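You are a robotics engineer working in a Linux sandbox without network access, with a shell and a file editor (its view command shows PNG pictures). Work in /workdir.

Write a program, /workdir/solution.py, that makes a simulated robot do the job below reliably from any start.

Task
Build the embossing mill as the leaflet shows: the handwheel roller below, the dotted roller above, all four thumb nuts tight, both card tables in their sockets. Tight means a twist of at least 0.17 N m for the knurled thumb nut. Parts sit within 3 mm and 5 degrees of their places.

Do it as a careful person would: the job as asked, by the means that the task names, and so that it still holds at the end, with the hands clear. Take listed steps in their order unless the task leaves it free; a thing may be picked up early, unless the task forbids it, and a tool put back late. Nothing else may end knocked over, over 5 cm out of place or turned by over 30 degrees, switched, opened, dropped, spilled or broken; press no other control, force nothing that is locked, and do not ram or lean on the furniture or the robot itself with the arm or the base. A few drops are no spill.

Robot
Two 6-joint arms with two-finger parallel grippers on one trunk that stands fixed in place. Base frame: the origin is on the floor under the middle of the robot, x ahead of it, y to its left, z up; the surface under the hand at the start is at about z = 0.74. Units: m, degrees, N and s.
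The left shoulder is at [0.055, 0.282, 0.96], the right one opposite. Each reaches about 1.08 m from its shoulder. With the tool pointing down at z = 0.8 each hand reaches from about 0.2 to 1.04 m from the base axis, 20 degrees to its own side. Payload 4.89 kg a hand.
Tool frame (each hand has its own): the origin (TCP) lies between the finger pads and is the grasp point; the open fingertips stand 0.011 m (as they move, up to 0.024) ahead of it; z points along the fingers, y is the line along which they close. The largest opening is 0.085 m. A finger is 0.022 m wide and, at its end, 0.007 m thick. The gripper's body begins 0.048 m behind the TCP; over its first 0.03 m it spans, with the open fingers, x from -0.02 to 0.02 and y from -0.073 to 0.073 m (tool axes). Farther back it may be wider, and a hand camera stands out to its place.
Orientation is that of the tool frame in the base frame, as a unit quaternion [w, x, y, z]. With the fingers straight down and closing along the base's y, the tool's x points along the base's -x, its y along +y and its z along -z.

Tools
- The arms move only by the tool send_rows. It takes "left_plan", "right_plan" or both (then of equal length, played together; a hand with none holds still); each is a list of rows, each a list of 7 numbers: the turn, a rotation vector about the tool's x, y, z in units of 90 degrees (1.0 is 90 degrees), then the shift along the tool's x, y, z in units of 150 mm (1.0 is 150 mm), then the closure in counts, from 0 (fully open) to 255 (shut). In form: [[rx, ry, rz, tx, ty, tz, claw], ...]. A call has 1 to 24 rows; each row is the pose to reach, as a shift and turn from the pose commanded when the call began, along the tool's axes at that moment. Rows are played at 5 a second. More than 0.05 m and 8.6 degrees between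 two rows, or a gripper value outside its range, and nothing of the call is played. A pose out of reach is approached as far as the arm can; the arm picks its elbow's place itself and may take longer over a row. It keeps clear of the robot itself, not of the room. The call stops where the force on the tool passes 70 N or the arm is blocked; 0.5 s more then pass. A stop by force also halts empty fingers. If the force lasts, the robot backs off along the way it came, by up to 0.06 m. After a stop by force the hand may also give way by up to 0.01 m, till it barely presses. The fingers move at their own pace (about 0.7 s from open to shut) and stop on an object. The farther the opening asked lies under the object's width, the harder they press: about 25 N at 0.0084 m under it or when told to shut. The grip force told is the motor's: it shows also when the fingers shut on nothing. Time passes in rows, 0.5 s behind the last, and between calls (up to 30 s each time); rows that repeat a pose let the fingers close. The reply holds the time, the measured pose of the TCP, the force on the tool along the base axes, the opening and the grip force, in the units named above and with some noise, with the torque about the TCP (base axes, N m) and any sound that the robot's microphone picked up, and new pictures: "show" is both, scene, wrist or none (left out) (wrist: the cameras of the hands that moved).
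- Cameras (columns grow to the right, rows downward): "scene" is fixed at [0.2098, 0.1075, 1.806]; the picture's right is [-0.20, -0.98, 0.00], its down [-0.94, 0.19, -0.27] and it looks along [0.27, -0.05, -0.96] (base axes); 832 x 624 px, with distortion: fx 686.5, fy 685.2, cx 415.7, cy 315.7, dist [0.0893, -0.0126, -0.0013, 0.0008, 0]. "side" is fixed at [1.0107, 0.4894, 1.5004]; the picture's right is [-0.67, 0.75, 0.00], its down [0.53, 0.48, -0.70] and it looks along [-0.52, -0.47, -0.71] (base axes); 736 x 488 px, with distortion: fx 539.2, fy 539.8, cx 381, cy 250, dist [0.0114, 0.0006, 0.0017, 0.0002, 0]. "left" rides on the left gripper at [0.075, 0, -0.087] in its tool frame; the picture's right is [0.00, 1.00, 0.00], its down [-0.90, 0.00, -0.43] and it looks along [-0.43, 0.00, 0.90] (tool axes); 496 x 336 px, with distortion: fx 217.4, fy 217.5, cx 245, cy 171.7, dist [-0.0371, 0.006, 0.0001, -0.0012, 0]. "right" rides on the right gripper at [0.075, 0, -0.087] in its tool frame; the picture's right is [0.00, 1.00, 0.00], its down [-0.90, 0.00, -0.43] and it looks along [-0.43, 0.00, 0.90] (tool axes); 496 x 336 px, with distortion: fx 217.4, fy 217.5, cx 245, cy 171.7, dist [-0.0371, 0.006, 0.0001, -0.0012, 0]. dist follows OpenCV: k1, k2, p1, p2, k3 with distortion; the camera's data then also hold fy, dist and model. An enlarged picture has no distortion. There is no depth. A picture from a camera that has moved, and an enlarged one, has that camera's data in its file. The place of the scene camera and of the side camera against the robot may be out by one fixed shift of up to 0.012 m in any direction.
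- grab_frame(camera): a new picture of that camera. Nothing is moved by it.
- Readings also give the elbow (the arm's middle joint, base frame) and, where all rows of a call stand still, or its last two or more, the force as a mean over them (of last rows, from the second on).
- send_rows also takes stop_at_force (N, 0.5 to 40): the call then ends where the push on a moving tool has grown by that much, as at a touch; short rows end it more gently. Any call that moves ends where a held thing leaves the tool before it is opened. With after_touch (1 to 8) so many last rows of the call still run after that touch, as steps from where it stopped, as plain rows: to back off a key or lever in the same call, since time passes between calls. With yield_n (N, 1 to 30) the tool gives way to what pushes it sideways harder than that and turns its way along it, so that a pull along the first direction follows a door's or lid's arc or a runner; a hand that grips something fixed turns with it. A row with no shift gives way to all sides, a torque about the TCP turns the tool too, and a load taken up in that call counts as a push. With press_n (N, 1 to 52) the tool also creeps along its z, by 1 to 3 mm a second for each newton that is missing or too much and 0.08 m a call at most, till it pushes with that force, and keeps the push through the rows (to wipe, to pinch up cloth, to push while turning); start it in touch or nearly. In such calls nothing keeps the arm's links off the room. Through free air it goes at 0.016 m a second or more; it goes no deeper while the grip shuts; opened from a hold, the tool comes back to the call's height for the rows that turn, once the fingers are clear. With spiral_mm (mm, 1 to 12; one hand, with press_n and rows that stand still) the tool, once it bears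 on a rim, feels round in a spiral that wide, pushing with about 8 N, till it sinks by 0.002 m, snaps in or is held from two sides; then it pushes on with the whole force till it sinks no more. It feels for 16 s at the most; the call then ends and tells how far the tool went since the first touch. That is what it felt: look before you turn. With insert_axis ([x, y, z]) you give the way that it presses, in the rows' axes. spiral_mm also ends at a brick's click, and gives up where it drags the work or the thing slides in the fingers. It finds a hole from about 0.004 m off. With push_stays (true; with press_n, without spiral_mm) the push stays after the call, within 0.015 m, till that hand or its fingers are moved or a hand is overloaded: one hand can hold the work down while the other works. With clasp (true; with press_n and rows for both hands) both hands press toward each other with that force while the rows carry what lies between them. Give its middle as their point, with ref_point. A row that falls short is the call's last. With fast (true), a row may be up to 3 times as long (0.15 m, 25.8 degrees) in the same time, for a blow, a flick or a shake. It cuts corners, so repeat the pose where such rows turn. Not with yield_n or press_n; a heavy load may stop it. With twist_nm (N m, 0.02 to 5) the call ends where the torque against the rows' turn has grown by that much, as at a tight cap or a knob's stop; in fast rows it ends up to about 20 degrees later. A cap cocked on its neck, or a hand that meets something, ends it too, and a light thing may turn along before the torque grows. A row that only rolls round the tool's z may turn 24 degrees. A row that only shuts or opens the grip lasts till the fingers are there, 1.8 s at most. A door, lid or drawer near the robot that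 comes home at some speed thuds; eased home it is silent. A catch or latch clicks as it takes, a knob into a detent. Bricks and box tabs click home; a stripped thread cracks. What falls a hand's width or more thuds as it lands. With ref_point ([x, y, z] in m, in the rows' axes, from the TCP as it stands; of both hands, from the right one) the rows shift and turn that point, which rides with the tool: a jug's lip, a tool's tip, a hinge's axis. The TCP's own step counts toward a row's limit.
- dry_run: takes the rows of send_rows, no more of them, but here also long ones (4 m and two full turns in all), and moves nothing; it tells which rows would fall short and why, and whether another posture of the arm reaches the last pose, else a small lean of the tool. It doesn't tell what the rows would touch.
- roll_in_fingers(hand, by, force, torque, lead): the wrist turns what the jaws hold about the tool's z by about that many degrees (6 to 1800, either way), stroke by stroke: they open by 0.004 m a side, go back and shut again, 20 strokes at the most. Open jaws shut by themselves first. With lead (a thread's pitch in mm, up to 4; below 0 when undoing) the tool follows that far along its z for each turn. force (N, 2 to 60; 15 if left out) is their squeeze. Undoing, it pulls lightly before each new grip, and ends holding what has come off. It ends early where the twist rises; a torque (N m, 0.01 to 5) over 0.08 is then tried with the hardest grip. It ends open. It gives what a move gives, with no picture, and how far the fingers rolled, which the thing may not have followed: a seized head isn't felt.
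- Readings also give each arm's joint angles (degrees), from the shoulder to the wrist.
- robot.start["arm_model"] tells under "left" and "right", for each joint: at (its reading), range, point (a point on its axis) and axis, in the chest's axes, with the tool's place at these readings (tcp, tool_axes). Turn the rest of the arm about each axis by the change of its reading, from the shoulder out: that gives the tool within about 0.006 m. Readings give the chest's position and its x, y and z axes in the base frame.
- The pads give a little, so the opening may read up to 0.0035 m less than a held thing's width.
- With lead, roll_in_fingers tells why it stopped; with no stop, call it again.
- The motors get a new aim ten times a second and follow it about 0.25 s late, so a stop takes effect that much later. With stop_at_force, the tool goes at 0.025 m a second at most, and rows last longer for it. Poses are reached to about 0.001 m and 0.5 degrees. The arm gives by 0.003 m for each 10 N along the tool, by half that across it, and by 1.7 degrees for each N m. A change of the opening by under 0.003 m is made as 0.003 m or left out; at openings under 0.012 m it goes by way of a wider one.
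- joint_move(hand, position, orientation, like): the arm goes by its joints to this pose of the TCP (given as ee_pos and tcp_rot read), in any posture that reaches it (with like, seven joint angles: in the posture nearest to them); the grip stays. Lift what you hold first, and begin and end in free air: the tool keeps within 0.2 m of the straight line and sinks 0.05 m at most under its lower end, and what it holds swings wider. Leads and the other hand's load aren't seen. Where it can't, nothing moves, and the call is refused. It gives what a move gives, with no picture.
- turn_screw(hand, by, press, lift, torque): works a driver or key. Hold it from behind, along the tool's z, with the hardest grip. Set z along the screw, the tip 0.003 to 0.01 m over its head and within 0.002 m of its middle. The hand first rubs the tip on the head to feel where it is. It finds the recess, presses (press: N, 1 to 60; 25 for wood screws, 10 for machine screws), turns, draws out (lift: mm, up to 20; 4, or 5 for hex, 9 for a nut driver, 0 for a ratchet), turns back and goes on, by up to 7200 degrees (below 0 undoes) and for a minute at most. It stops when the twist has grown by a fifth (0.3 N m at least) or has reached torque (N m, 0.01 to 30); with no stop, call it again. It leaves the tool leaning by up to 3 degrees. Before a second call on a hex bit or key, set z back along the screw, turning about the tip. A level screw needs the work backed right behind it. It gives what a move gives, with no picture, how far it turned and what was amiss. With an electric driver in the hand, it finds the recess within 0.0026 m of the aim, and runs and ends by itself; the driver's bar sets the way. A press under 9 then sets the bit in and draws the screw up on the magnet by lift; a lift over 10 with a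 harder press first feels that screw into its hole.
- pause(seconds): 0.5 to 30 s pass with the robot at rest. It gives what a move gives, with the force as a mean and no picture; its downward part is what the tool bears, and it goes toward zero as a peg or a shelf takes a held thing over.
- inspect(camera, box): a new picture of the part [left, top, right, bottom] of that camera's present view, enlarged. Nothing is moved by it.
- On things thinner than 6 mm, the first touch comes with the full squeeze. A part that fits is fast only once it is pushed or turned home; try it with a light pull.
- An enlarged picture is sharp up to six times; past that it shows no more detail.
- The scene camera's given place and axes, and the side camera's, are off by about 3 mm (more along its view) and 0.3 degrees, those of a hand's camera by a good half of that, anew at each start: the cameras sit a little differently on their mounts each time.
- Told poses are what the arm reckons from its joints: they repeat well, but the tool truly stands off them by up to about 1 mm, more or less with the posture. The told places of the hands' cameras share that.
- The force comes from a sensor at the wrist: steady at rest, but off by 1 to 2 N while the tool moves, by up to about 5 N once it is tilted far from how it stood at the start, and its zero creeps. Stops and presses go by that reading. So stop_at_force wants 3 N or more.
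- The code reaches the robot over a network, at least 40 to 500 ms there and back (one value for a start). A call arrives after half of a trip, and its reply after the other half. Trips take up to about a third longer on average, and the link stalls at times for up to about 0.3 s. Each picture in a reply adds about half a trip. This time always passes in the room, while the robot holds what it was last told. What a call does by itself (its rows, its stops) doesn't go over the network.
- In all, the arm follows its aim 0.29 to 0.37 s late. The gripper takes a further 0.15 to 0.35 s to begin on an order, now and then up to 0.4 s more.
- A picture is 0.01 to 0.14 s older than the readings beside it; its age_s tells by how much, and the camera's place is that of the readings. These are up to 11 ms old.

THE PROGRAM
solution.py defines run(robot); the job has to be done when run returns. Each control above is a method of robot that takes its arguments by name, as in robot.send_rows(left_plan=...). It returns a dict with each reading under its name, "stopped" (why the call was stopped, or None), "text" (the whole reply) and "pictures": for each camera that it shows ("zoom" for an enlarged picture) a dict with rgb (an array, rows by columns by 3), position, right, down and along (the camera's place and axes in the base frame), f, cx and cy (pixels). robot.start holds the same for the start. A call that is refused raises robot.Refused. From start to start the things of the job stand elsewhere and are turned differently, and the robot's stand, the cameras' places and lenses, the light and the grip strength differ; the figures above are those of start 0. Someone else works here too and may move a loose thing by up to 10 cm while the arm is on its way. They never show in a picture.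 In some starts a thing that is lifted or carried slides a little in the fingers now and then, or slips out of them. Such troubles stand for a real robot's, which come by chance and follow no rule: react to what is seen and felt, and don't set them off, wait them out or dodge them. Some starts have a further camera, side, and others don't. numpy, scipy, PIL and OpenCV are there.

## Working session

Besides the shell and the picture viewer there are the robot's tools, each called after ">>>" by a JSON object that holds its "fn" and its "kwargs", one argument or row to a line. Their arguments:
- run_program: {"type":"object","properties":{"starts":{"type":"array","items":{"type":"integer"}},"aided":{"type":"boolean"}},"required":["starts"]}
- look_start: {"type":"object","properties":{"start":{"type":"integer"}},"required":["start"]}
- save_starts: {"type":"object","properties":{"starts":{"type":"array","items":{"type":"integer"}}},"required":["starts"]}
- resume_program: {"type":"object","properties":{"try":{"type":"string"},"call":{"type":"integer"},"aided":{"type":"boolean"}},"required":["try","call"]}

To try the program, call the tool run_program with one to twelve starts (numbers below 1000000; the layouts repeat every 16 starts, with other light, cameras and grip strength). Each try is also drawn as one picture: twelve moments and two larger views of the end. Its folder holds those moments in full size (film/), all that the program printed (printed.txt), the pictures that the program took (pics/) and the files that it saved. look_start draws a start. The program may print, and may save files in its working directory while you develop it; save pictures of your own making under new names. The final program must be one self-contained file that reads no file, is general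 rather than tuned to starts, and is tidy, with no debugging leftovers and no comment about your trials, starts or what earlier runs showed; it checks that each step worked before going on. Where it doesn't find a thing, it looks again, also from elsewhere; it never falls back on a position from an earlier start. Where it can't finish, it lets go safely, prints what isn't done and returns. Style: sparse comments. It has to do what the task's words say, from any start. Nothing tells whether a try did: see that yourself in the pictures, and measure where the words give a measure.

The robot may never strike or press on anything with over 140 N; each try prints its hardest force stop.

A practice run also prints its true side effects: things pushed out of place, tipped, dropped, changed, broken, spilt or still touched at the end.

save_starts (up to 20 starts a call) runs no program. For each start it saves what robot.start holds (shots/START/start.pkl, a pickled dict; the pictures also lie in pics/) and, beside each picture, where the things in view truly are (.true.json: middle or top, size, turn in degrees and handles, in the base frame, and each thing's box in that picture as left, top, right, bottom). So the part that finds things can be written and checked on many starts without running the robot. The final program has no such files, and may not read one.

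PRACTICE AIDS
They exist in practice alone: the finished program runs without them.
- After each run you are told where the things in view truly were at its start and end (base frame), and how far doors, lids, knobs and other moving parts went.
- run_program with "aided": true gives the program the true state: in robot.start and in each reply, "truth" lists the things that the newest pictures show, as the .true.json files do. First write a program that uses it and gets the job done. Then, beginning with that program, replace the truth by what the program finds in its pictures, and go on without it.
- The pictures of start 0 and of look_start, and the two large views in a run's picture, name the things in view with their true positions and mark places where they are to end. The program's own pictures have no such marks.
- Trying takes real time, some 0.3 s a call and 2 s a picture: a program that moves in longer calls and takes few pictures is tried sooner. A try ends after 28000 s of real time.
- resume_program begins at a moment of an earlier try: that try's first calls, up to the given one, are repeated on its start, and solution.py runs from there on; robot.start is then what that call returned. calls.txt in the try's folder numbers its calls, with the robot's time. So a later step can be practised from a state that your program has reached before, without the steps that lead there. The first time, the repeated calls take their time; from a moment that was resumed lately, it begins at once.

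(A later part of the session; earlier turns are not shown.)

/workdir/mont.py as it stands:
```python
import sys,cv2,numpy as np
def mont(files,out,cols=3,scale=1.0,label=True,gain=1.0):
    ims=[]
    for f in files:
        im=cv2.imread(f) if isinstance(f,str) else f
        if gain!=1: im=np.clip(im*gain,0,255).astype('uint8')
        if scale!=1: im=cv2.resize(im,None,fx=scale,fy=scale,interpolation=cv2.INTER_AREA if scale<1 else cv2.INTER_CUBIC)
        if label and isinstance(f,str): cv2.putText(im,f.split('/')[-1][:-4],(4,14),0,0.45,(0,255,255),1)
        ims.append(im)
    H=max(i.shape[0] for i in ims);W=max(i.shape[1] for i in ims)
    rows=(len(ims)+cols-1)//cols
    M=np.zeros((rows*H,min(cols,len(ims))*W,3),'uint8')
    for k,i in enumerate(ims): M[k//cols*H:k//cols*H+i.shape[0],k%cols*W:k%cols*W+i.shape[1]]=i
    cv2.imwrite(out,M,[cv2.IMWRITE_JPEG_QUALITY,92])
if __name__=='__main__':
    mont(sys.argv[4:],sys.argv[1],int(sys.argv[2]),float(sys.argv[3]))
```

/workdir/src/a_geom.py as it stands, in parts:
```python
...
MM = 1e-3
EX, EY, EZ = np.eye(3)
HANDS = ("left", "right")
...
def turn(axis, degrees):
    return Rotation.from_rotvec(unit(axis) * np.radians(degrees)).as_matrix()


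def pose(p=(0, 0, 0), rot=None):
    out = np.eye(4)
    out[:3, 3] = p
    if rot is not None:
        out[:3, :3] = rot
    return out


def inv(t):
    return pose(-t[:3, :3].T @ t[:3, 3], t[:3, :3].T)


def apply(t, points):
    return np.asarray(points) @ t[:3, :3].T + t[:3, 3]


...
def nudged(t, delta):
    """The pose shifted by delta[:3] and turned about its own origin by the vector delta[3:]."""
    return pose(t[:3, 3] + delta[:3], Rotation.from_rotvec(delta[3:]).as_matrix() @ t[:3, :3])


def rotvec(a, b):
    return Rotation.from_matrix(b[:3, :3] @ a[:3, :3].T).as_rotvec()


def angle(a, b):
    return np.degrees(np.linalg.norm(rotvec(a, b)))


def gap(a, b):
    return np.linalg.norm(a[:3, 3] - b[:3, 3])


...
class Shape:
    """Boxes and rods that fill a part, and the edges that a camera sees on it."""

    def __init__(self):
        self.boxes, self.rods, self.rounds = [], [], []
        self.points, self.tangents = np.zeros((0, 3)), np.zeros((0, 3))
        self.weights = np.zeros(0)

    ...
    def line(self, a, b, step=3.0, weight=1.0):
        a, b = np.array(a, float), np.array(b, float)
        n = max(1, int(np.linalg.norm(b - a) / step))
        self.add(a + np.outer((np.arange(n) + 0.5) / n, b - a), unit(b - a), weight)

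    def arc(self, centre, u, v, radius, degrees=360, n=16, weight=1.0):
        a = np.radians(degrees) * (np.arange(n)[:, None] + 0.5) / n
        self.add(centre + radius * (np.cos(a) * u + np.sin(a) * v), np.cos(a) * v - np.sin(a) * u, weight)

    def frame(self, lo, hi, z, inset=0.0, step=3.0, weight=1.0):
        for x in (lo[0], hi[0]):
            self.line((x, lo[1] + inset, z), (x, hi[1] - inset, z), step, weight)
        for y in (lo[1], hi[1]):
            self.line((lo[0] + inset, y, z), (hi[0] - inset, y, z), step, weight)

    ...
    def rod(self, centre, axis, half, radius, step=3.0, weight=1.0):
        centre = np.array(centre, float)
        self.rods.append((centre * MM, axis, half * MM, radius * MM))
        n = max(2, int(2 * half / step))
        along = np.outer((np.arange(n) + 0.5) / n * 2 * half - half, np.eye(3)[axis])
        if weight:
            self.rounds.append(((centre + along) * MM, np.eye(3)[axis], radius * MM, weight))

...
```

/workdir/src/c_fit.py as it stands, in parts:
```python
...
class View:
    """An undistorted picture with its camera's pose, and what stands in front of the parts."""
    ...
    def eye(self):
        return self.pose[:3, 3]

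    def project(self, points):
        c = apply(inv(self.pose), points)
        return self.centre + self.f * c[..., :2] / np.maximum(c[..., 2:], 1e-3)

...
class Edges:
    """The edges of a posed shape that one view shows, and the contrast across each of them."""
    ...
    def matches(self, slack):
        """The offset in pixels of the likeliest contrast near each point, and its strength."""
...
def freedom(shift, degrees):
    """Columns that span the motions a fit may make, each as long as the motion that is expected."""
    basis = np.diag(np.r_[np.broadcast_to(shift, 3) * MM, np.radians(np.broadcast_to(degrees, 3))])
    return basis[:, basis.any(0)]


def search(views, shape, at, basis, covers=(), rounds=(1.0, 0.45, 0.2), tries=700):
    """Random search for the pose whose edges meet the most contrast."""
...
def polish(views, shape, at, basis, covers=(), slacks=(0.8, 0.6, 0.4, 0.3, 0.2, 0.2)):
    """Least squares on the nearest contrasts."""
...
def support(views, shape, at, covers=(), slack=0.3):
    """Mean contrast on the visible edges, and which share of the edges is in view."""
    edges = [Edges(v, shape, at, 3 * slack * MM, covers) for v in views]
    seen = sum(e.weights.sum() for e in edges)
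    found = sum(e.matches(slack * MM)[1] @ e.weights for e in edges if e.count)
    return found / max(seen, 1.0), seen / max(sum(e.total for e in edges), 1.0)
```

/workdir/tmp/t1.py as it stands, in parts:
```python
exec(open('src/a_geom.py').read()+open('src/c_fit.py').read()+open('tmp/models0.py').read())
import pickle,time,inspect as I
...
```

View /workdir/tmp/a.jpg

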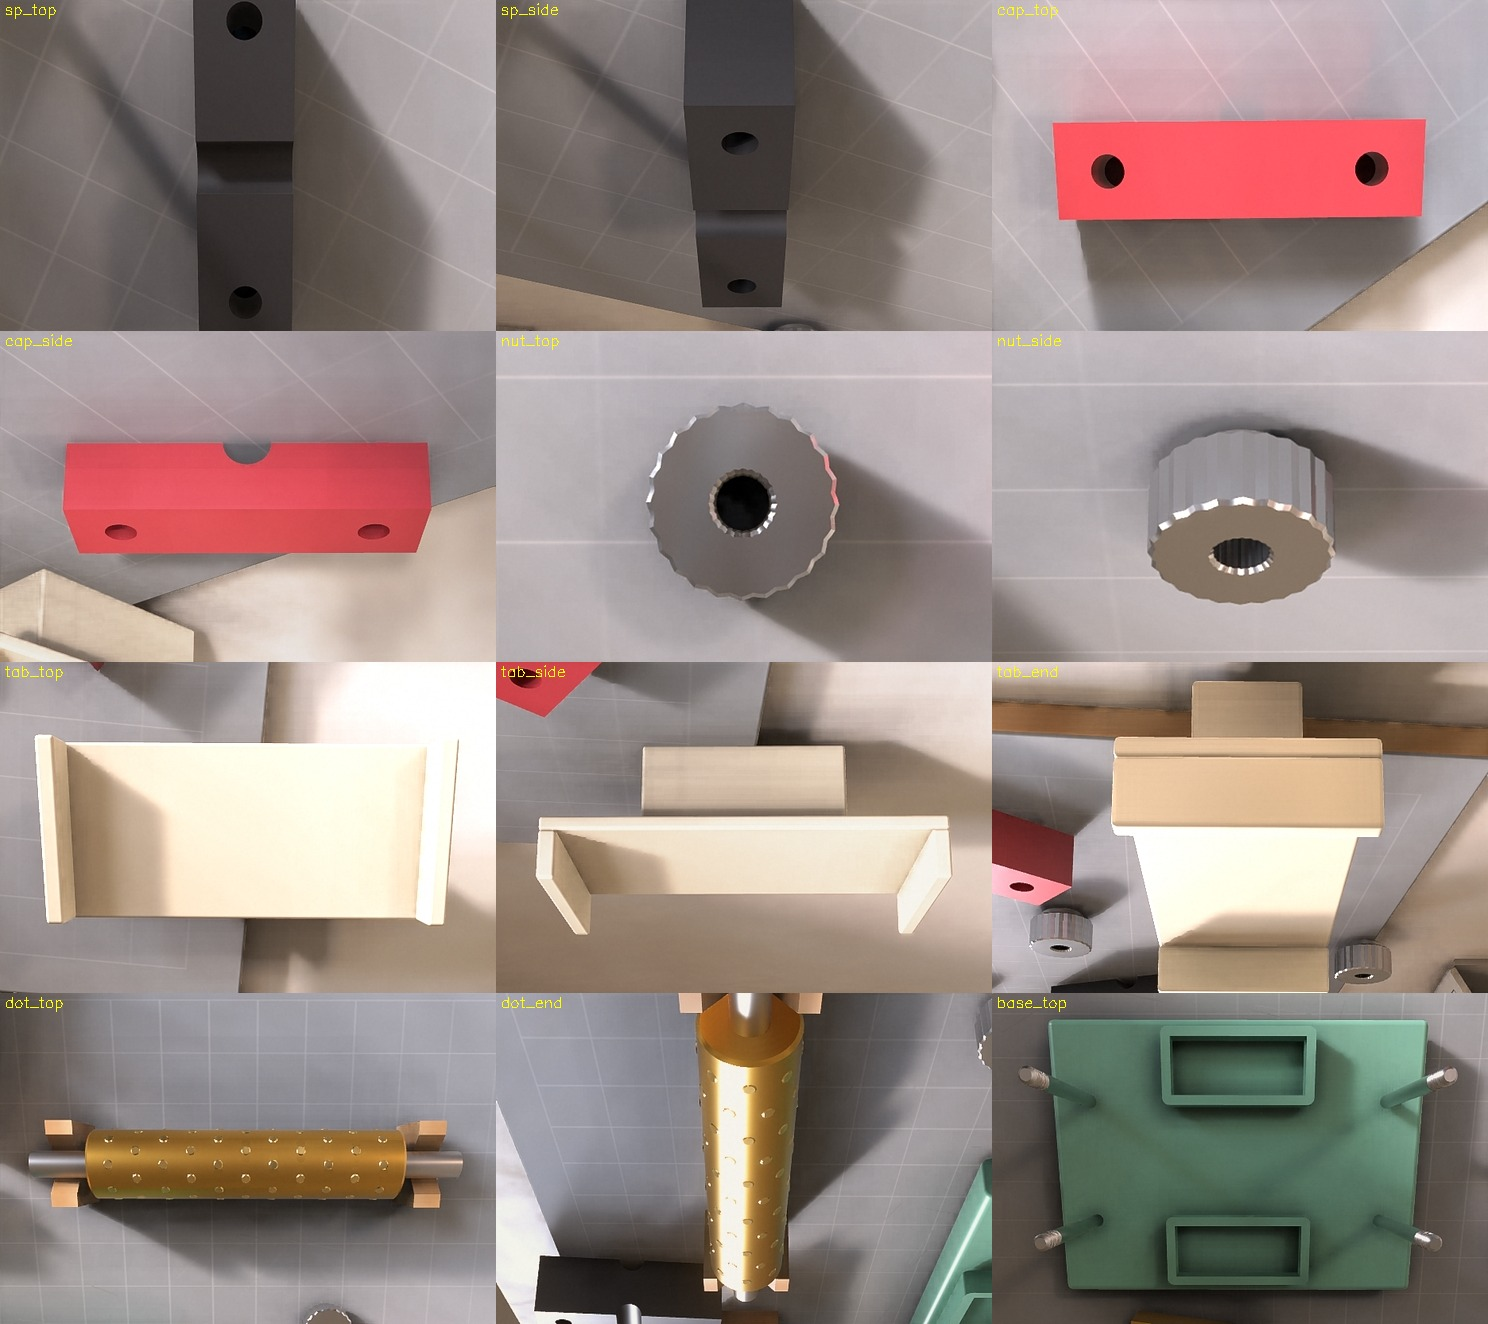

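```bash
cd /workdir; echo $PYTHONPATH; cp mont.py tmp/; python3 tmp/t1.py
```

```text
cap cap_top [ 0.36 -0.29  0.19] [ 0.56 -0.41  0.26] [0.92 0.95]
cap cap_side [ 0.51 -0.32 -0.01] [-0.02 -0.12  0.32] [0.83 0.87]
  time 0.04
     hole 3.5 -> 3.4     groove 5.2 -> 5.1     pitch 28 -> 28.0
base base_top [ 0.22 -1.4  -1.68] [-0.25 -0.09 -0.01] [0.65 0.76]
base base_side [ 0.6  -1.21 -0.4 ] [-0.03 -0.01  0.01] [0.62 0.82]
base base_end [ 0.89 -1.94  0.65] [-0.03 -0.01 -0.03] [0.61 0.62]
  time 0.2
     t 18 -> 16.6     ix 12.5 -> 12.4     iy 30.5 -> 30.6     cx 42 -> 42.2     w 4 -> 4.2     top 28 -> 28.1     sx 28 -> 28.1     sy 70 -> 70.1     bx 64 -> 63.6     by 88 -> 87.6
table tab_top [ 0.37 -0.41 -2.22] [ 0.98 -0.11 -0.14] [0.62 0.93]
table tab_side [ 3.44 -0.41 -0.56] [-0.14  0.41  0.12] [0.7  0.78]
table tab_end [ 1.14 -1.64  1.13] [-0.33 -0.04 -0.09] [0.72 0.68]
  time 0.09
     fx 12 -> 12.1     fy 30 -> 30.0     fz 29 -> 29.0     pz 33 -> 33.0     wy 52 -> 51.9     L 56 -> 56.1     W 25 -> 25.0     H 47 -> 47.0
dot dot_top [ 0.52 -0.76  0.27] [-0.67 -1.51  0.03] [0.73 0.96]
dot dot_end [1.   0.93 1.31] [-0.93  1.01 -0.02] [0.77 0.5 ]
  time 0.04
     half 59 -> 58.3     r 13 -> 12.9     j 5 -> 5.0     e 82 -> 82.0
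hw hw_top [ 0.99  2.94 -3.64] [-3.4   2.82 -0.  ] [0.64 0.91]
hw hw_end [-0.16  2.54  1.15] [-0.54 -3.39 -0.28] [0.68 0.64]
  time 0.05
     half 59 -> 60.3     r 13 -> 13.0     j 5 -> 5.0     e 82 -> 82.1     w0 -98 -> -98.0     w1 -114 -> -115.5     wr 23 -> 23.2
nut nut_top [ 0.37 -0.7   3.48] [0.3  0.39 0.39] [0.79 0.91]
nut nut_side [ 2.58 -0.93 -0.77] [-0.82 -2.2  -0.35] [0.74 0.82]
  time 0.04
     r 10.75 -> 10.75     top 6.5 -> 6.5     bot -3.5 -> -3.4     hole 3.0 -> 3.0     col 7 -> 7.0
nutt nut_tilt [ 1.32  0.16 -3.22] [ 0.27 -2.23  0.12] [0.63 0.82]
  time 0.02
     r 10.75 -> 10.75     top 6.5 -> 6.5     bot -3.5 -> -3.3     hole 3.0 -> 3.2     col 7 -> 7.2
```

```bash
cd /workdir; python3 -c "
import cv2,numpy as np
im=cv2.imread('tmp/a.jpg');H=331;W=496
t=lambda k:im[k//4*H:k//4*H+H,k%4*W:k%4*W+W]
from mont import mont
mont([t(k) for k in (2,3,4,8,10,11,9,12,14)],'tmp/b.jpg',3)"
```

```text
(no output)
```

View /workdir/tmp/b.jpg

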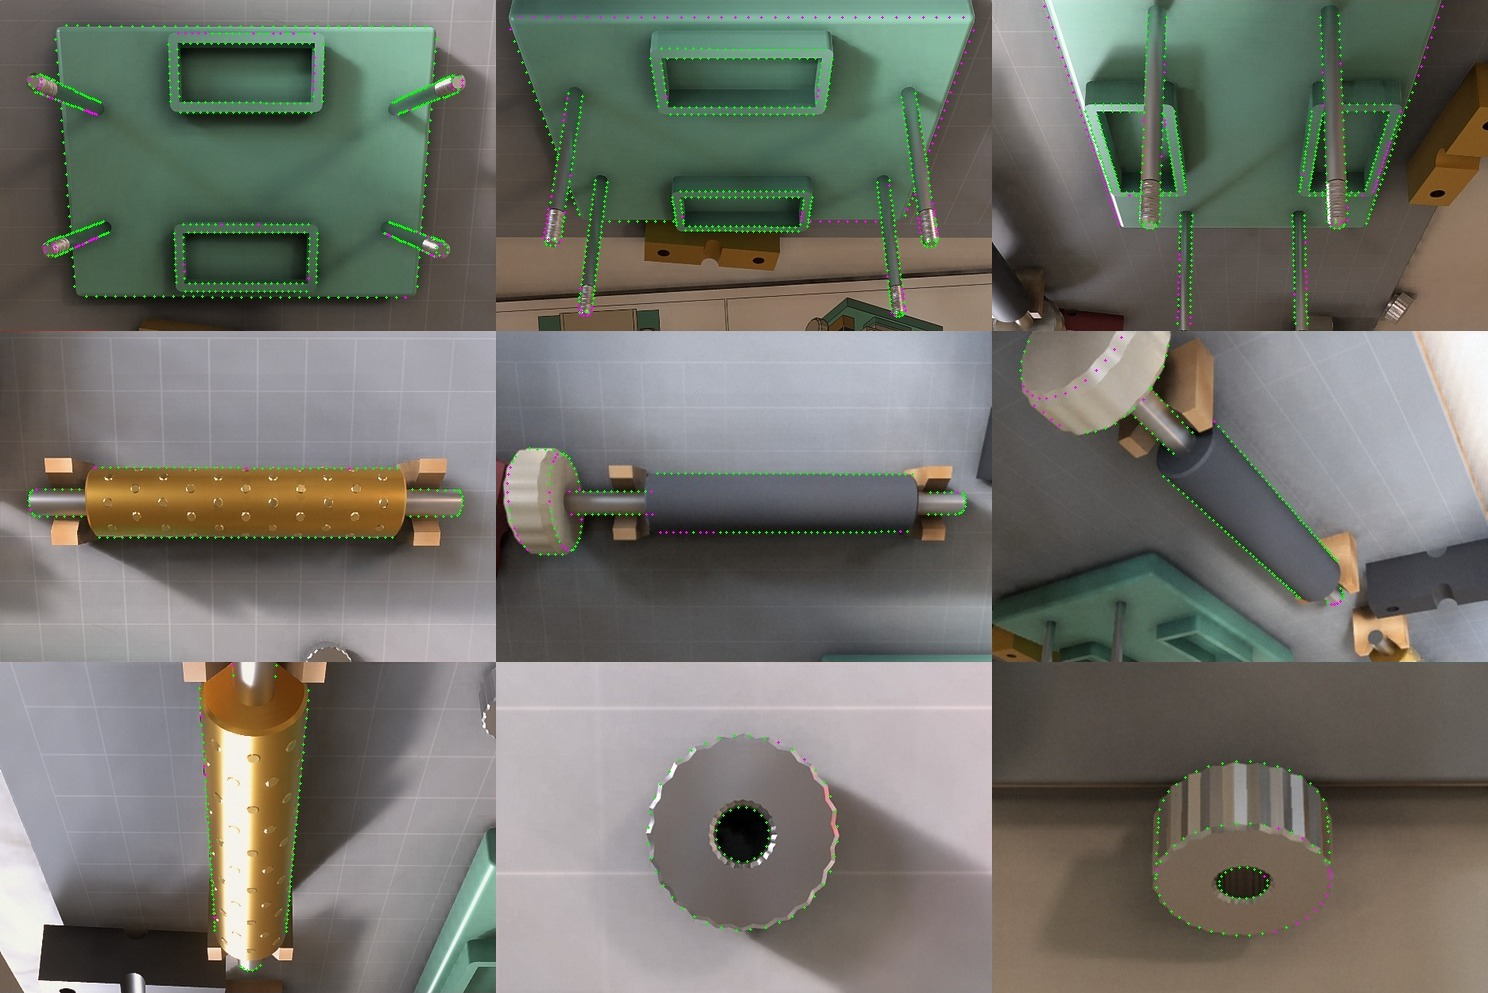

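```bash
cd /workdir; cat > tmp/exlib.py <<'EOF'
import pickle
CAM=pose((0.075,0,-0.087),np.array([[0,1,0],[-0.9026,0,-0.4305],[-0.4305,0,0.9026]]).T)
DOWN=np.diag([-1.,1,-1])
def reading(o,h):
    q=o[h+'_tcp_rot']; return pose(o[h+'_ee_pos'],Rotation.from_quat([q[1],q[2],q[3],q[0]]).as_matrix())
class XArm:
    def __init__(s,robot,h):
        s.r=robot; s.h=h; s.aim=reading(robot.start,h); s.claw=0; s.o=robot.start
    @property
    def at(s): return reading(s.o,s.h)
    def go(s,*ts,claw=None,step=0.04,hold=0,**kw):
        if claw is not None: s.claw=claw
        a=s.aim; P=[]
        for b in ts:
            rv=rotvec(a,b); n=int(max(1,np.ceil(gap(a,b)/step),np.ceil(angle(a,b)/8)))
            P+=[nudged(a,np.r_[b[:3,3]-a[:3,3],rv]*i/n) for i in range(1,n+1)]; a=b
        P+=[a]*hold
        while P:
            ch,P=P[:20],P[20:]
            rows=[]
            for b in ch:
                d=inv(s.aim)@b
                rows.append([float(x) for x in np.r_[np.degrees(Rotation.from_matrix(d[:3,:3]).as_rotvec())/90,d[:3,3]/0.15,s.claw]])
            s.o=s.r.send_rows(**{s.h+'_plan':rows},**kw)
            if s.o['stopped']:
                print('STOP',s.o['stopped']); s.aim=s.at; return s.o
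            s.aim=ch[-1]
        return s.o
    def zoom(s,P,size):
        c=apply(inv(s.at@CAM),P); u=np.array([245,171.7])+217.4*c[:2]/c[2]; w=size/c[2]*217.4/2
        box=[u[0]-w,u[1]-w*336/496,u[0]+w,u[1]+w*336/496]
        box=[int(max(0,box[0])),int(max(0,box[1])),int(min(496,box[2])),int(min(336,box[3]))]
        o=s.r.inspect(camera=s.h,box=box); z=o['pictures']['zoom']; z['tool']=s.at; return z
def lookpose(P,yaw,pitch,dist):
    R=turn(EZ,yaw)@turn(EY,-(pitch-12))@DOWN; v=turn(EZ,yaw)@turn(EY,-pitch)@-EZ
    return pose(np.array(P)-v*dist-R@CAM[:3,3],R)
np.set_printoptions(precision=2,suppress=True,linewidth=200)
EOF
cat > tmp/ex3.py <<'EOF'
def run(robot):
    L,R=XArm(robot,'left'),XArm(robot,'right'); out={}
    B=np.array([0.482,0.04,0.785])
    park={'left':pose((0.42,0.5,1.05),DOWN),'right':pose((0.42,-0.42,1.05),DOWN)}
    R.go(park['right'])
    for A in (L,R):
        sg=1 if A is L else -1
        for i,(yaw,pitch,d) in enumerate([(0,12,.27),(0,35,.27),(-60,25,.27),(-120,25,.27),(0,12,.2),(60,25,.27),(120,25,.27),(0,-5,.27)]):
            t=lookpose(B,yaw,pitch,d)
            A.go(t)
            e0=np.r_[(A.at[:3,3]-t[:3,3])*1000,np.degrees(rotvec(t,A.at))]
            A.go(hold=2)
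            e1=np.r_[(A.at[:3,3]-t[:3,3])*1000,np.degrees(rotvec(t,A.at))]
            z=A.zoom(B,0.25); out[f'{A.h}{i}']=z
            print(A.h,i,e0,e1,A.o[A.h+'_joint angles'],A.o[A.h+'_force'])
        A.go(park[A.h])
    L.go(pose((0.5,0.12,0.98),DOWN))
    for c in (0,20,40,80,120,160,180,200,220,240,250,255):
        o=L.go(claw=c,hold=3); print(c,o['left_width'],o['left_finger_force'],end='; ')
    for nm,yaw in(('side',0),('front',90)):
        L.go(pose((0.5,0.15,0.95),turn(EZ,yaw)@DOWN),hold=2)
        P=np.array([0.5,0.15,1.0])
        R.go(lookpose(P,90,90,0.36),hold=2)
        for c in (0,160,255):
            L.go(claw=c,hold=4); z=R.zoom(P,0.30); z['other']=L.at; z['w']=L.o['left_width']; out[f'g_{nm}{c}']=z
    print(robot.dry_run(left_plan=[[0,0,0,0,0,-1,0],[0,0,1.9,0,0,-1,0],[0,0,0,-6,0,0,0]])['text'])
    pickle.dump(out,open('views.pkl','wb'))
EOF
cat src/a_geom.py tmp/exlib.py tmp/ex3.py > solution.py
```

```text
(no output)
```

>>> {"fn": "run_program", "kwargs": {
  "starts": [1]
}}

```text
start 1: the program ran to its end; ended at 114 s after 81 calls; force stops 0; side effects: none; picture: runs/005_start1/film.png
truly, at the start (base frame, m): lower bearing block middle [0.284, 0.044, 0.759], turned 83.0 degrees; lower bearing block middle [0.452, -0.215, 0.759], turned -90.0 degrees; spacer block middle [0.452, 0.185, 0.762], turned -90.0 degrees; spacer block middle [0.446, -0.083, 0.762], turned -74.0 degrees; bearing cap middle [0.521, 0.241, 0.757], turned 124.0 degrees; bearing cap middle [0.484, -0.175, 0.757], turned 80.0 degrees; handwheel roller middle [0.337, -0.091, 0.775], turned -90.0 degrees; dotted roller middle [0.337, 0.155, 0.775], turned -90.0 degrees; card table middle [0.557, 0.383, 0.772], turned -11.0 degrees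; card table middle [0.527, -0.296, 0.772], turned 36.0 degrees; knurled thumb nut middle [0.381, 0.203, 0.755], turned -108.0 degrees; knurled thumb nut middle [0.369, 0.352, 0.755], turned -37.0 degrees; knurled thumb nut middle [0.393, -0.256, 0.755], turned 88.0 degrees; knurled thumb nut middle [0.325, -0.249, 0.755], turned 9.0 degrees; embossing mill leaflet middle [0.729, 0.014, 0.873], turned -85.0 degrees; mill base middle [0.482, 0.04, 0.796], turned -90.0 degrees
truly, at the end (base frame, m): lower bearing block middle [0.284, 0.044, 0.759], turned 83.0 degrees; lower bearing block middle [0.452, -0.215, 0.759], turned -90.0 degrees; spacer block middle [0.452, 0.185, 0.762], turned -90.0 degrees; spacer block middle [0.446, -0.083, 0.762], turned -74.0 degrees; bearing cap middle [0.521, 0.241, 0.757], turned 124.0 degrees; bearing cap middle [0.484, -0.175, 0.757], turned 80.0 degrees; handwheel roller middle [0.337, -0.091, 0.775], turned -90.0 degrees; dotted roller middle [0.337, 0.155, 0.775], turned -90.0 degrees; card table middle [0.557, 0.383, 0.772], turned -11.0 degrees; card table middle [0.527, -0.296, 0.772], turned 36.0 degrees; knurled thumb nut middle [0.381, 0.203, 0.755], turned -108.0 degrees; knurled thumb nut middle [0.369, 0.352, 0.755], turned -37.0 degrees; knurled thumb nut middle [0.393, -0.256, 0.755], turned 88.0 degrees; knurled thumb nut middle [0.325, -0.249, 0.755], turned 9.0 degrees; mill base middle [0.482, 0.04, 0.796], turned -90.0 degrees; grey work board middle [0.422, 0.04, 0.759], turned -90.0 degrees
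 0 [-0.46 -0.1   0.3   0.    0.    0.  ] [-0.06  0.1   0.5   0.    0.    0.  ] [27.4, 15.1, 0.0, 99.9, 115.0, 89.9, 27.4] [0.5, -0.1, -0.2]
left 1 [-0.57  0.8  -0.29  0.14 -0.18 -0.09] [ 0.13  0.2  -0.29  0.02  0.16 -0.11] [37.4, 5.8, 0.0, 121.4, 145.7, 103.7, 35.1] [0.5, 0.0, -0.4]
left 2 [-0.27  0.42 -0.2   0.07  0.23  0.09] [-0.17  0.32 -0.2   0.01  0.15  0.25] [23.6, 6.0, 0.0, 115.2, 131.6, 82.4, -35.4] [0.4, 0.2, -0.1]
left 3 [-0.03 -0.38 -0.4  -0.1  -0.22 -0.34] [-0.03 -0.38 -0.4  -0.1  -0.2  -0.18] [20.4, 12.1, 0.0, 104.4, 114.5, 77.1, -100.0] [0.8, -0.5, 0.5]
left 4 [-0.22 -0.1  -0.33 -0.11  0.23  0.23] [-0.02 -0.5   0.37 -0.11  0.   -0.11] [26.8, 21.2, 0.0, 103.0, 124.2, 89.9, 26.7] [0.1, -0.3, -0.4]
left 5 [-0.27  0.28  0.1   0.03  0.01  0.15] [-0.17  0.28  0.1   0.04  0.02  0.05] [36.1, 16.2, 0.0, 99.2, 114.0, 102.9, 96.2] [-0.2, 0.7, 0.0]
left 6 [-0.33  0.58  0.4   0.13 -0.06 -0.22] [-0.33  0.38  0.3   0.12 -0.05 -0.32] [32.1, 22.1, 0.0, 88.1, 98.7, 96.3, 152.4] [-0.4, -0.2, 0.2]
left 7 [-0.22 -0.2  -0.05 -0.15  0.14 -0.21] [-0.12 -0.1   0.05 -0.02  0.14 -0.11] [22.6, 28.0, 0.0, 81.0, 93.1, 83.5, 21.7] [0.1, -0.1, 0.4]
right 0 [ 0.34  0.    0.3  -0.23  0.    0.  ] [0.54 0.   0.2  0.   0.   0.  ] [34.0, 22.2, 0.0, 90.1, 112.4, 90.0, 34.1] [-0.4, 0.0, 0.3]
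right 1 [ 0.23  0.2  -0.39 -0.11 -0.18 -0.02] [ 0.53  0.1  -0.09 -0.11 -0.07 -0.02] [44.6, 13.9, 0.0, 110.9, 141.6, 106.1, 42.2] [-0.5, 0.4, 0.6]
right 2 [ 0.73  0.12 -0.1  -0.04  0.04  0.1 ] [-0.27  0.12 -0.2  -0.1   0.2   0.18] [42.0, 24.1, 0.0, 87.7, 108.9, 102.6, 102.1] [-0.1, 0.3, 0.0]
right 3 [-0.33  0.42 -0.1  -0.04 -0.04 -0.1 ] [ 0.07  0.12  0.2  -0.08 -0.18  0.07] [37.8, 29.8, 0.0, 76.5, 94.3, 95.0, 158.3] [-0.4, 0.5, 0.1]
right 4 [-0.02  0.1  -0.53  0.    0.    0.  ] [-0.02  0.3  -0.33 -0.11  0.   -0.11] [33.4, 27.6, 0.0, 93.2, 120.8, 90.0, 33.5] [-0.4, 0.0, 0.1]
right 5 [ 0.23 -0.12 -0.   -0.13  0.05  0.15] [ 0.13 -0.12  0.2  -0.01  0.14 -0.1 ] [31.6, 13.1, 0.0, 106.8, 131.3, 83.9, -27.7] [-0.7, -0.3, 0.2]
right 6 [-0.03  0.38 -0.7  -0.06  0.02  0.11] [-0.23  0.38 -0.7  -0.    0.14 -0.03] [27.9, 18.6, 0.0, 96.2, 114.2, 77.0, -92.2] [-0.5, -0.3, 0.2]
right 7 [0.48 0.1  0.05 0.   0.14 0.  ] [0.38 0.2  0.15 0.02 0.14 0.11] [28.6, 34.5, 0.0, 70.9, 90.3, 81.9, 27.4] [-0.4, -0.4, -0.1]
0 0.0852 0.0; 20 0.0783 0.1; 40 0.0723 0.0; 80 0.0585 0.1; 120 0.0453 0.0; 160 0.0312 0.0; 180 0.0252 0.0; 200 0.0183 0.0; 220 0.0117 0.1; 240 0.0048 0.0; 250 0.0021 0.1; 255 0.0 26.8; every row is in reach
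```

```bash
cd /workdir; cat > tmp/t2.py <<'EOF'
exec(open('src/a_geom.py').read()+open('src/c_fit.py').read()+open('tmp/models0.py').read())
import pickle
from mont import mont
D=pickle.load(open('runs/005_start1/views.pkl','rb'))
ims=[]
for k,z in D.items():
    if not k.startswith('g_'): continue
    v=View(z); T=z['other']; ax=0 if 'side' in k else 1
    im=cv2.resize(v.rgb[...,::-1],None,fx=1.5,fy=1.5,interpolation=cv2.INTER_CUBIC); im=(255*(im/255.)**0.55).astype('uint8')
    for a in range(-100,101,20):
        P=np.zeros((2,3));P[:,ax]=a;P[:,2]=(30,-140); p=(v.project(apply(T,P*MM))*1.5).astype(int); cv2.line(im,tuple(p[0]),tuple(p[1]),(0,255,255) if a==0 else (255,160,0),1); cv2.putText(im,str(a),tuple(p[0]),0,.35,(0,0,255))
    for a in range(20,-141,-20):
        P=np.zeros((2,3));P[:,2]=a;P[:,ax]=(-100,100); p=(v.project(apply(T,P*MM))*1.5).astype(int); cv2.line(im,tuple(p[0]),tuple(p[1]),(0,255,255) if a==0 else (255,160,0),1); cv2.putText(im,str(a),tuple(p[0]),0,.35,(0,0,255))
    ims.append(im[:,90:-90][::-1,::-1] if 0 else im[:,90:-90])
mont(ims,'tmp/a.jpg',3)
EOF
python3 tmp/t2.py
```

```text
(no output)
```

View /workdir/tmp/a.jpg

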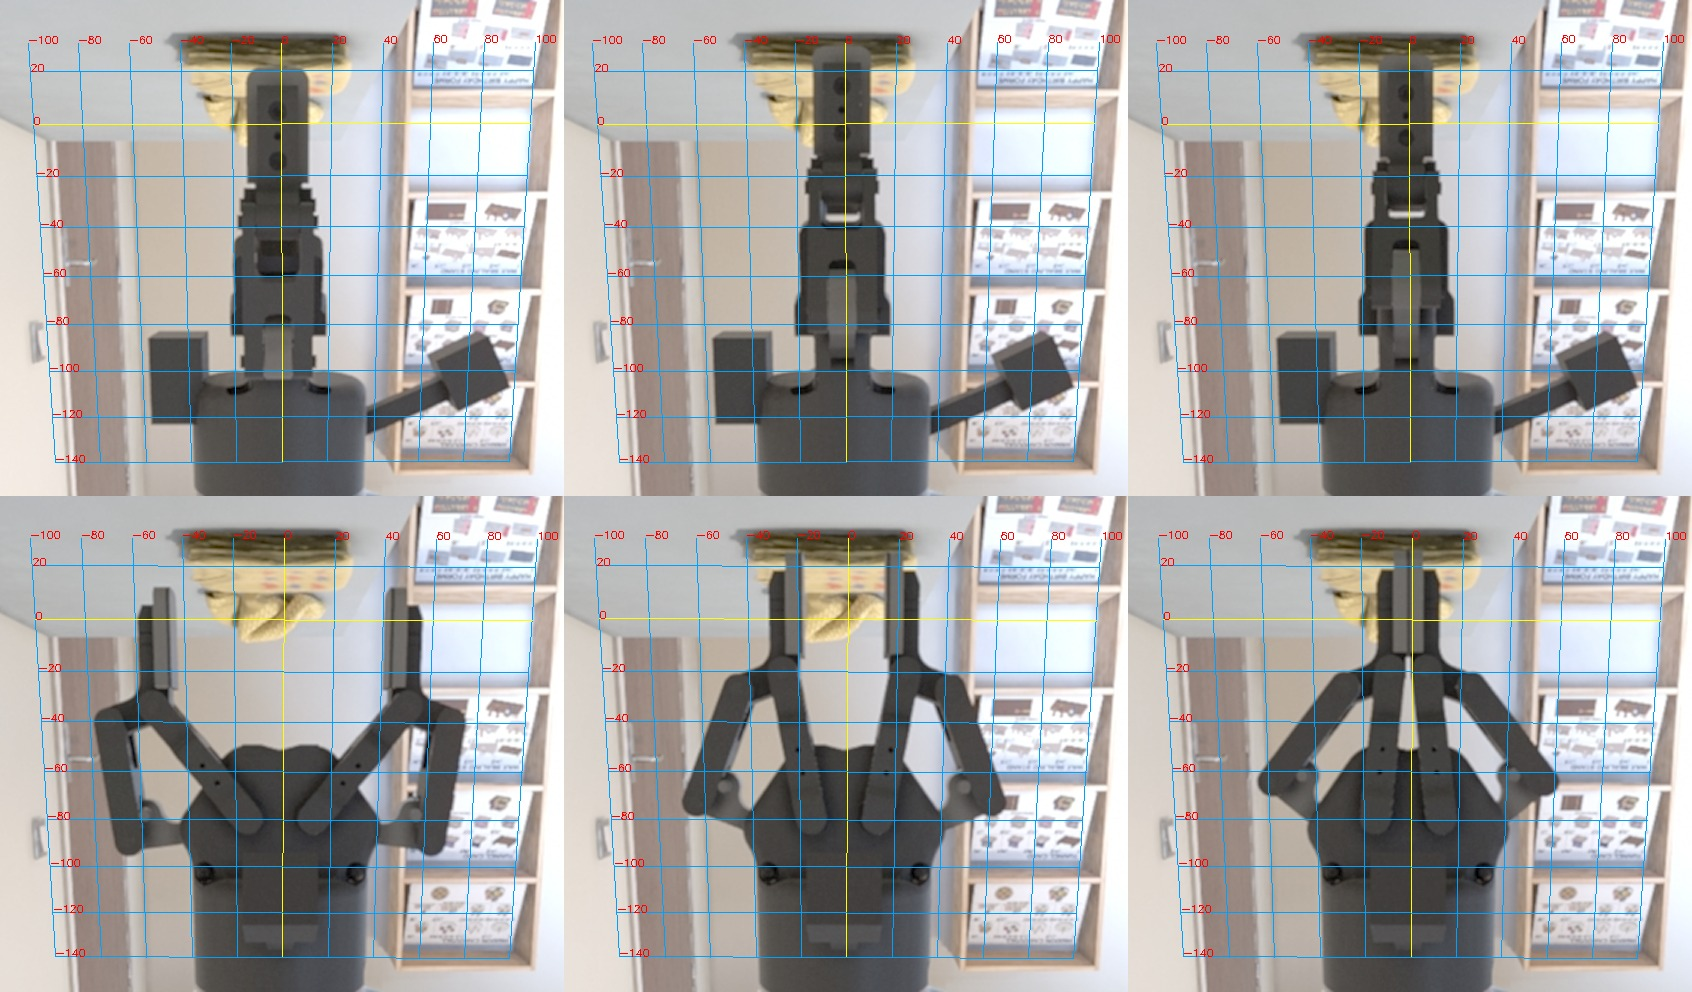

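```bash
cd /workdir
cat > src/b_models.py <<'EOF'


def block_shape(height, grooves):
    s, h = Shape(40), height / 2
    s.box((-39, -10, -h), (39, 10, h), edges=False)
    for face, end in itertools.product((-1, 1), repeat=2):
        z, groove = face * h, 5.1 if face in grooves else 0
        s.line((39 * end, -10, z), (39 * end, 10, z), 2)
        s.line((39 * end, 10 * face, -h), (39 * end, 10 * face, h))
        s.arc((28 * end, 0, z), EX, EY, 3.4)
        for k in (-1, 1):
            s.line((groove * k, 10 * end, z), (39 * k, 10 * end, z))
        if groove:
            s.line((groove * end, -10, z), (groove * end, 10, z))
            s.arc((0, 10 * end, z), EX, -face * EZ, groove, 180, 10)
    return s


def roller_shape(wheel):
    s = Shape(90)
    s.rod((0, 0, 0), 1, 58.4, 13)
    for k in (-1, 1):
        end = 98 if wheel and k < 0 else 82
        s.arc((0, 58.4 * k, 0), EX, EZ, 13, n=28)
        s.arc((0, 59.4 * k, 0), EX, EZ, 12, n=28)
        s.rod((0, k * (59.4 + end) / 2, 0), 1, (end - 59.4) / 2, 5)
        s.arc((0, end * k, 0), EX, EZ, 4.8)
        if wheel:
            s.arc((0, -106 + 7.5 * k, 0), EX, EZ, 21.8, n=36)
    if wheel:
        s.rod((0, -106, 0), 1, 6.5, 22.6)
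    return s


def nut_shape():
    s = Shape(11)
    s.rod((0, 0, 1.5), 2, 5, 10.75, 1.5)
    s.rod((0, 0, -5), 2, 1.5, 7, 1.5)
    for z, radius, n in ((6.3, 10.75, 40), (-3.3, 10.75, 40), (-6.5, 7, 24), (6.4, 3.1, 20), (-6.4, 3.1, 20)):
        s.arc((0, 0, z), EX, EY, radius, n=n)
    return s


def table_shape():
    s = Shape(56)
    s.box((-12, -30, -23.5), (12, 30, 5.5))
    s.box((-25, -56, 5.5), (25, 56, 9.5))
    for k in (-1, 1):
        s.box((-25, 52 * k, 9.5), (25, 56 * k, 23.5), step=2.5)
    return s


def base_shape():
    s = Shape(90)
    s.box((-62, -86, 0), (62, 86, 18), edges=False)
    s.box((-64, -88, 2), (64, 88, 16), edges=False)
    for k, z in itertools.product((-1, 1), (2, 16)):
        s.rod((62 * k, 0, z), 1, 84, 2, 5, 0.5)
        s.rod((0, 86 * k, z), 0, 60, 2, 5, 0.5)
    for e in (-1, 1):
        x = 42 * e
        s.frame((x - 12.5, -30.5), (x + 12.5, 30.5), 28, 1, 2.5)
        s.frame((x - 16.5, -34.5), (x + 16.5, 34.5), 28, 3, 2.5)
        for k in (-1, 1):
            s.box((x + 12.5 * k, -34.5, 18), (x + 16.5 * k, 34.5, 28), edges=False)
            s.box((x - 12.5, 30.5 * k, 18), (x + 12.5, 34.5 * k, 28), edges=False)
            s.rod((28 * e, 70 * k, 48), 2, 30, 2.9)
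            s.rod((28 * e, 70 * k, 85.5), 2, 7.5, 3.0, 1.5)
            s.arc((28 * e, 70 * k, 94), EX, EY, 2.1, n=8)
    return s


def fingertip(width):
    """How far the fingertips stand ahead of the TCP at this opening."""
    return np.sqrt((57.15 * MM) ** 2 - (width / 2 - 5.5 * MM) ** 2) - 32.5 * MM


def gripper_shape(width):
    s, w, tip = Shape(100), width / MM / 2, fingertip(width) / MM
    for k in (-1, 1):
        for half, inner, outer, front, back in ((11, w, w + 7, tip, tip - 38), (8, w + 7, w + 13, tip - 7, tip - 40),
                                                (14, w, w + 33, tip - 40, tip - 58), (19, 0.4 * w, 62 + w / 4, tip - 58, -92)):
            s.box((-half, inner * k, back), (half, outer * k, front), edges=False)
    s.box((-19, -40, -100), (19, 40, -47), edges=False)
    s.box((-56, -17, -123), (-30, 17, -84), edges=False)
    s.rod((0, 0, -150), 2, 50, 39, weight=0)
    return s
EOF
python3 - <<'EOF'
p='/workdir/src/a_geom.py'; s=open(p).read()
s=s.replace('''    def __init__(self):
        self.boxes,''','''    def __init__(self, size):
        self.size = size * MM
        self.boxes,''')
open(p,'w').write(s)
EOF
cat >> src/c_fit.py <<'EOF'


def calibrate(views, shape, at):
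    """The shape's pose and the error of the hand camera's mount that agree with all views."""
    mount, moved = inv(views[0].told) @ views[0].pose, np.zeros(12)
    basis = np.diag(np.r_[[5 * MM] * 3, np.radians([0.05, 0.05, 1]), [1 * MM] * 3, np.radians([0.1] * 3)])
    own = [polish([v], shape, search([v], shape, at, freedom(3, 0.5)), freedom(2, 1)) for v in views]
    fits = []
    for view, fit in zip(views, own):
        e = Edges(view, shape, fit, MM)
        weight = e.matches(0.2 * MM)[1] * e.weights
        spread = np.linalg.inv(e.jacobian.T @ (e.jacobian * weight[:, None]) + 1e4 * np.eye(6))
        fits.append((inv(view.pose) @ fit, np.linalg.inv(spread + np.diag(np.r_[[0.3 * MM] * 3, [1e-3] * 3] ** 2))))
    for _ in range(4):
        normal, pull = np.eye(12), -moved
        for view, (seen, trust) in zip(views, fits):
            camera = view.told @ mount
            fit, rot = camera @ seen, camera[:3, :3]
            lever = np.cross(rot.T, fit[:3, 3] - camera[:3, 3]).T
            jacobian = np.c_[np.eye(6), -np.block([[rot, lever], [np.zeros((3, 3)), rot]])] @ basis
            normal += jacobian.T @ trust @ jacobian
            pull = pull + jacobian.T @ trust @ np.r_[fit[:3, 3] - at[:3, 3], rotvec(at, fit)]
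        step = np.linalg.solve(normal, pull)
        moved += step
        at, mount = nudged(at, (basis @ step)[:6]), mount @ nudged(np.eye(4), (basis @ step)[6:])
    for view in views:
        view.pose = view.told @ mount
    return at, mount
EOF
cat > tmp/vis.py <<'EOF'
def draw(view,items,k=1):
    im=cv2.resize(view.rgb[...,::-1],None,fx=k,fy=k,interpolation=cv2.INTER_CUBIC)
    for it in items:
        shape,at=it[:2]
        e=Edges(view,shape,at,1*MM,it[2] if len(it)>2 else ())
        if not e.count: continue
        st=e.matches(0.3*MM)[1]
        for p,s in zip(e.pixels,st):
            cv2.circle(im,(int(round((p[0]+.5)*k-.5)),int(round((p[1]+.5)*k-.5))),1,(0,255,0) if s>0.3 else (255,0,255),-1)
    return im
EOF
cat > tmp/t3.py <<'EOF'
exec(''.join(open(f).read() for f in('src/a_geom.py','src/b_models.py','src/c_fit.py','tmp/vis.py','tmp/exlib.py')))
D=pickle.load(open('runs/005_start1/views.pkl','rb'))
s=base_shape(); B=pose((.482,.04,.749))
for h in HANDS:
    for sel in (range(8),(0,2,5),(1,3,6),(0,3,6)):
        vs=[View(D[f'{h}{i}']) for i in sel]
        at,m=calibrate(vs,s,B)
        print(h,list(sel),'base',(at[:3,3]-B[:3,3])*1000,np.degrees(rotvec(B,at)),'mount',m[:3,3]*1000,np.degrees(rotvec(np.eye(4),m)))
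        if len(vs)==8:
            for v,i in zip(vs,sel):
                a=polish([v],s,at,freedom(2,.5)); a=polish([v],s,a,freedom(2,.5))
                t=inv(D[f'{h}{i}']['tool']@CAM)@v.told
                print('   ',(a[:3,3]-at[:3,3])*1000,np.degrees(rotvec(at,a)),np.round(support([v],s,a),2),'told vs nominal',t[:3,3]*1000,np.degrees(rotvec(np.eye(4),t)))
EOF
python3 tmp/t3.py
```

```text
left [0, 1, 2, 3, 4, 5, 6, 7] base [-0.54 -0.52 -0.03] [-0.04 -0.06  0.08] mount [-0.65  0.81  0.89] [-0.09  0.09  0.03]
    [-0.17 -0.18  0.29] [ 0.01 -0.03  0.03] [0.75 0.74] told vs nominal [ 0.2  -0.07 -1.25] [ 0.04 -0.06 -0.01]
    [ 0.16 -0.03 -0.01] [ 0.01  0.05 -0.03] [0.75 0.84] told vs nominal [-0.08  0.36 -0.86] [-0.08  0.06 -0.03]
    [-0.07  0.29 -0.05] [0.16 0.01 0.02] [0.8  0.68] told vs nominal [-0.17  0.29 -0.87] [0.05 0.06 0.02]
    [0.15 0.03 0.22] [ 0.05  0.   -0.02] [0.8  0.68] told vs nominal [-0.17  0.47 -0.61] [-0.03  0.04 -0.02]
    [-0.03  0.09 -0.18] [-0.01 -0.07  0.04] [0.77 0.77] told vs nominal [ 0.07 -0.01 -0.67] [ 0.04  0.08 -0.03]
    [-0.13 -0.09  0.01] [-0.07  0.09 -0.01] [0.82 0.68] told vs nominal [ 0.51  0.31 -0.82] [ 0.05 -0.06 -0.01]
    [-0.07 -0.01  0.1 ] [-0.14 -0.1  -0.  ] [0.8  0.68] told vs nominal [ 0.48  0.61 -0.45] [ 0.01 -0.   -0.02]
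    [ 0.23 -0.18 -0.12] [-0.09 -0.15  0.02] [0.73 0.73] told vs nominal [-0.02  0.25 -0.74] [ 0.09 -0.01 -0.08]
left [0, 2, 5] base [-0.57 -0.45  0.24] [-0.03 -0.01  0.05] mount [-0.39  1.07  0.81] [-0.08  0.05  0.04]
left [1, 3, 6] base [-0.49 -0.5   0.3 ] [-0.03 -0.03  0.01] mount [-0.51  0.67  0.57] [-0.14  0.05  0.06]
left [0, 3, 6] base [-0.55 -0.56  0.58] [-0.03 -0.05  0.05] mount [-0.49  0.94  0.5 ] [-0.12  0.06  0.05]
right [0, 1, 2, 3, 4, 5, 6, 7] base [ 0.86 -0.02  0.13] [-0.03 -0.07  0.  ] mount [ 0.22 -0.49  2.08] [-0.07  0.09  0.08]
    [ 0.18 -0.3   0.16] [ 0.01 -0.11  0.03] [0.68 0.74] told vs nominal [-0.1   0.85 -0.15] [-0.02 -0.01  0.  ]
    [-0.1   0.2  -0.19] [-0.02  0.04  0.01] [0.66 0.84] told vs nominal [0.16 0.52 0.07] [-0.03  0.03 -0.  ]
    [-0.16  0.3   0.37] [0.1  0.12 0.01] [0.7  0.68] told vs nominal [ 0.57  0.44 -0.39] [0.01 0.05 0.07]
    [-0.01  0.18  0.3 ] [ 0.06 -0.01 -0.01] [0.71 0.68] told vs nominal [ 0.31 -0.04 -0.63] [ 0.01 -0.01 -0.01]
    [ 0.12 -0.04 -0.26] [-0.03 -0.08  0.  ] [0.67 0.78] told vs nominal [-0.22  0.81  0.16] [ 0.01  0.07 -0.  ]
    [-0.15 -0.1   0.2 ] [-0.15  0.11 -0.02] [0.7  0.68] told vs nominal [-0.36  0.46  0.02] [ 0.09 -0.   -0.08]
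    [-0.01 -0.24  0.14] [-0.12 -0.11 -0.01] [0.71 0.68] told vs nominal [-0.83  0.21 -0.74] [ 0.1   0.02 -0.01]
    [ 0.19 -0.04 -0.34] [ 0.06 -0.17 -0.03] [0.65 0.73] told vs nominal [ 0.22  0.4  -0.41] [-0.04  0.01 -0.05]
right [0, 2, 5] base [ 0.9  -0.01  1.46] [-0.02 -0.02  0.03] mount [0.28 0.19 1.18] [-0.07  0.09  0.06]
right [1, 3, 6] base [0.67 0.04 1.99] [-0.03 -0.04  0.01] mount [0.16 0.55 0.73] [-0.12  0.08  0.07]
right [0, 3, 6] base [ 0.97 -0.13  1.64] [-0.02 -0.06  0.03] mount [0.31 0.25 0.97] [-0.07  0.09  0.05]
```

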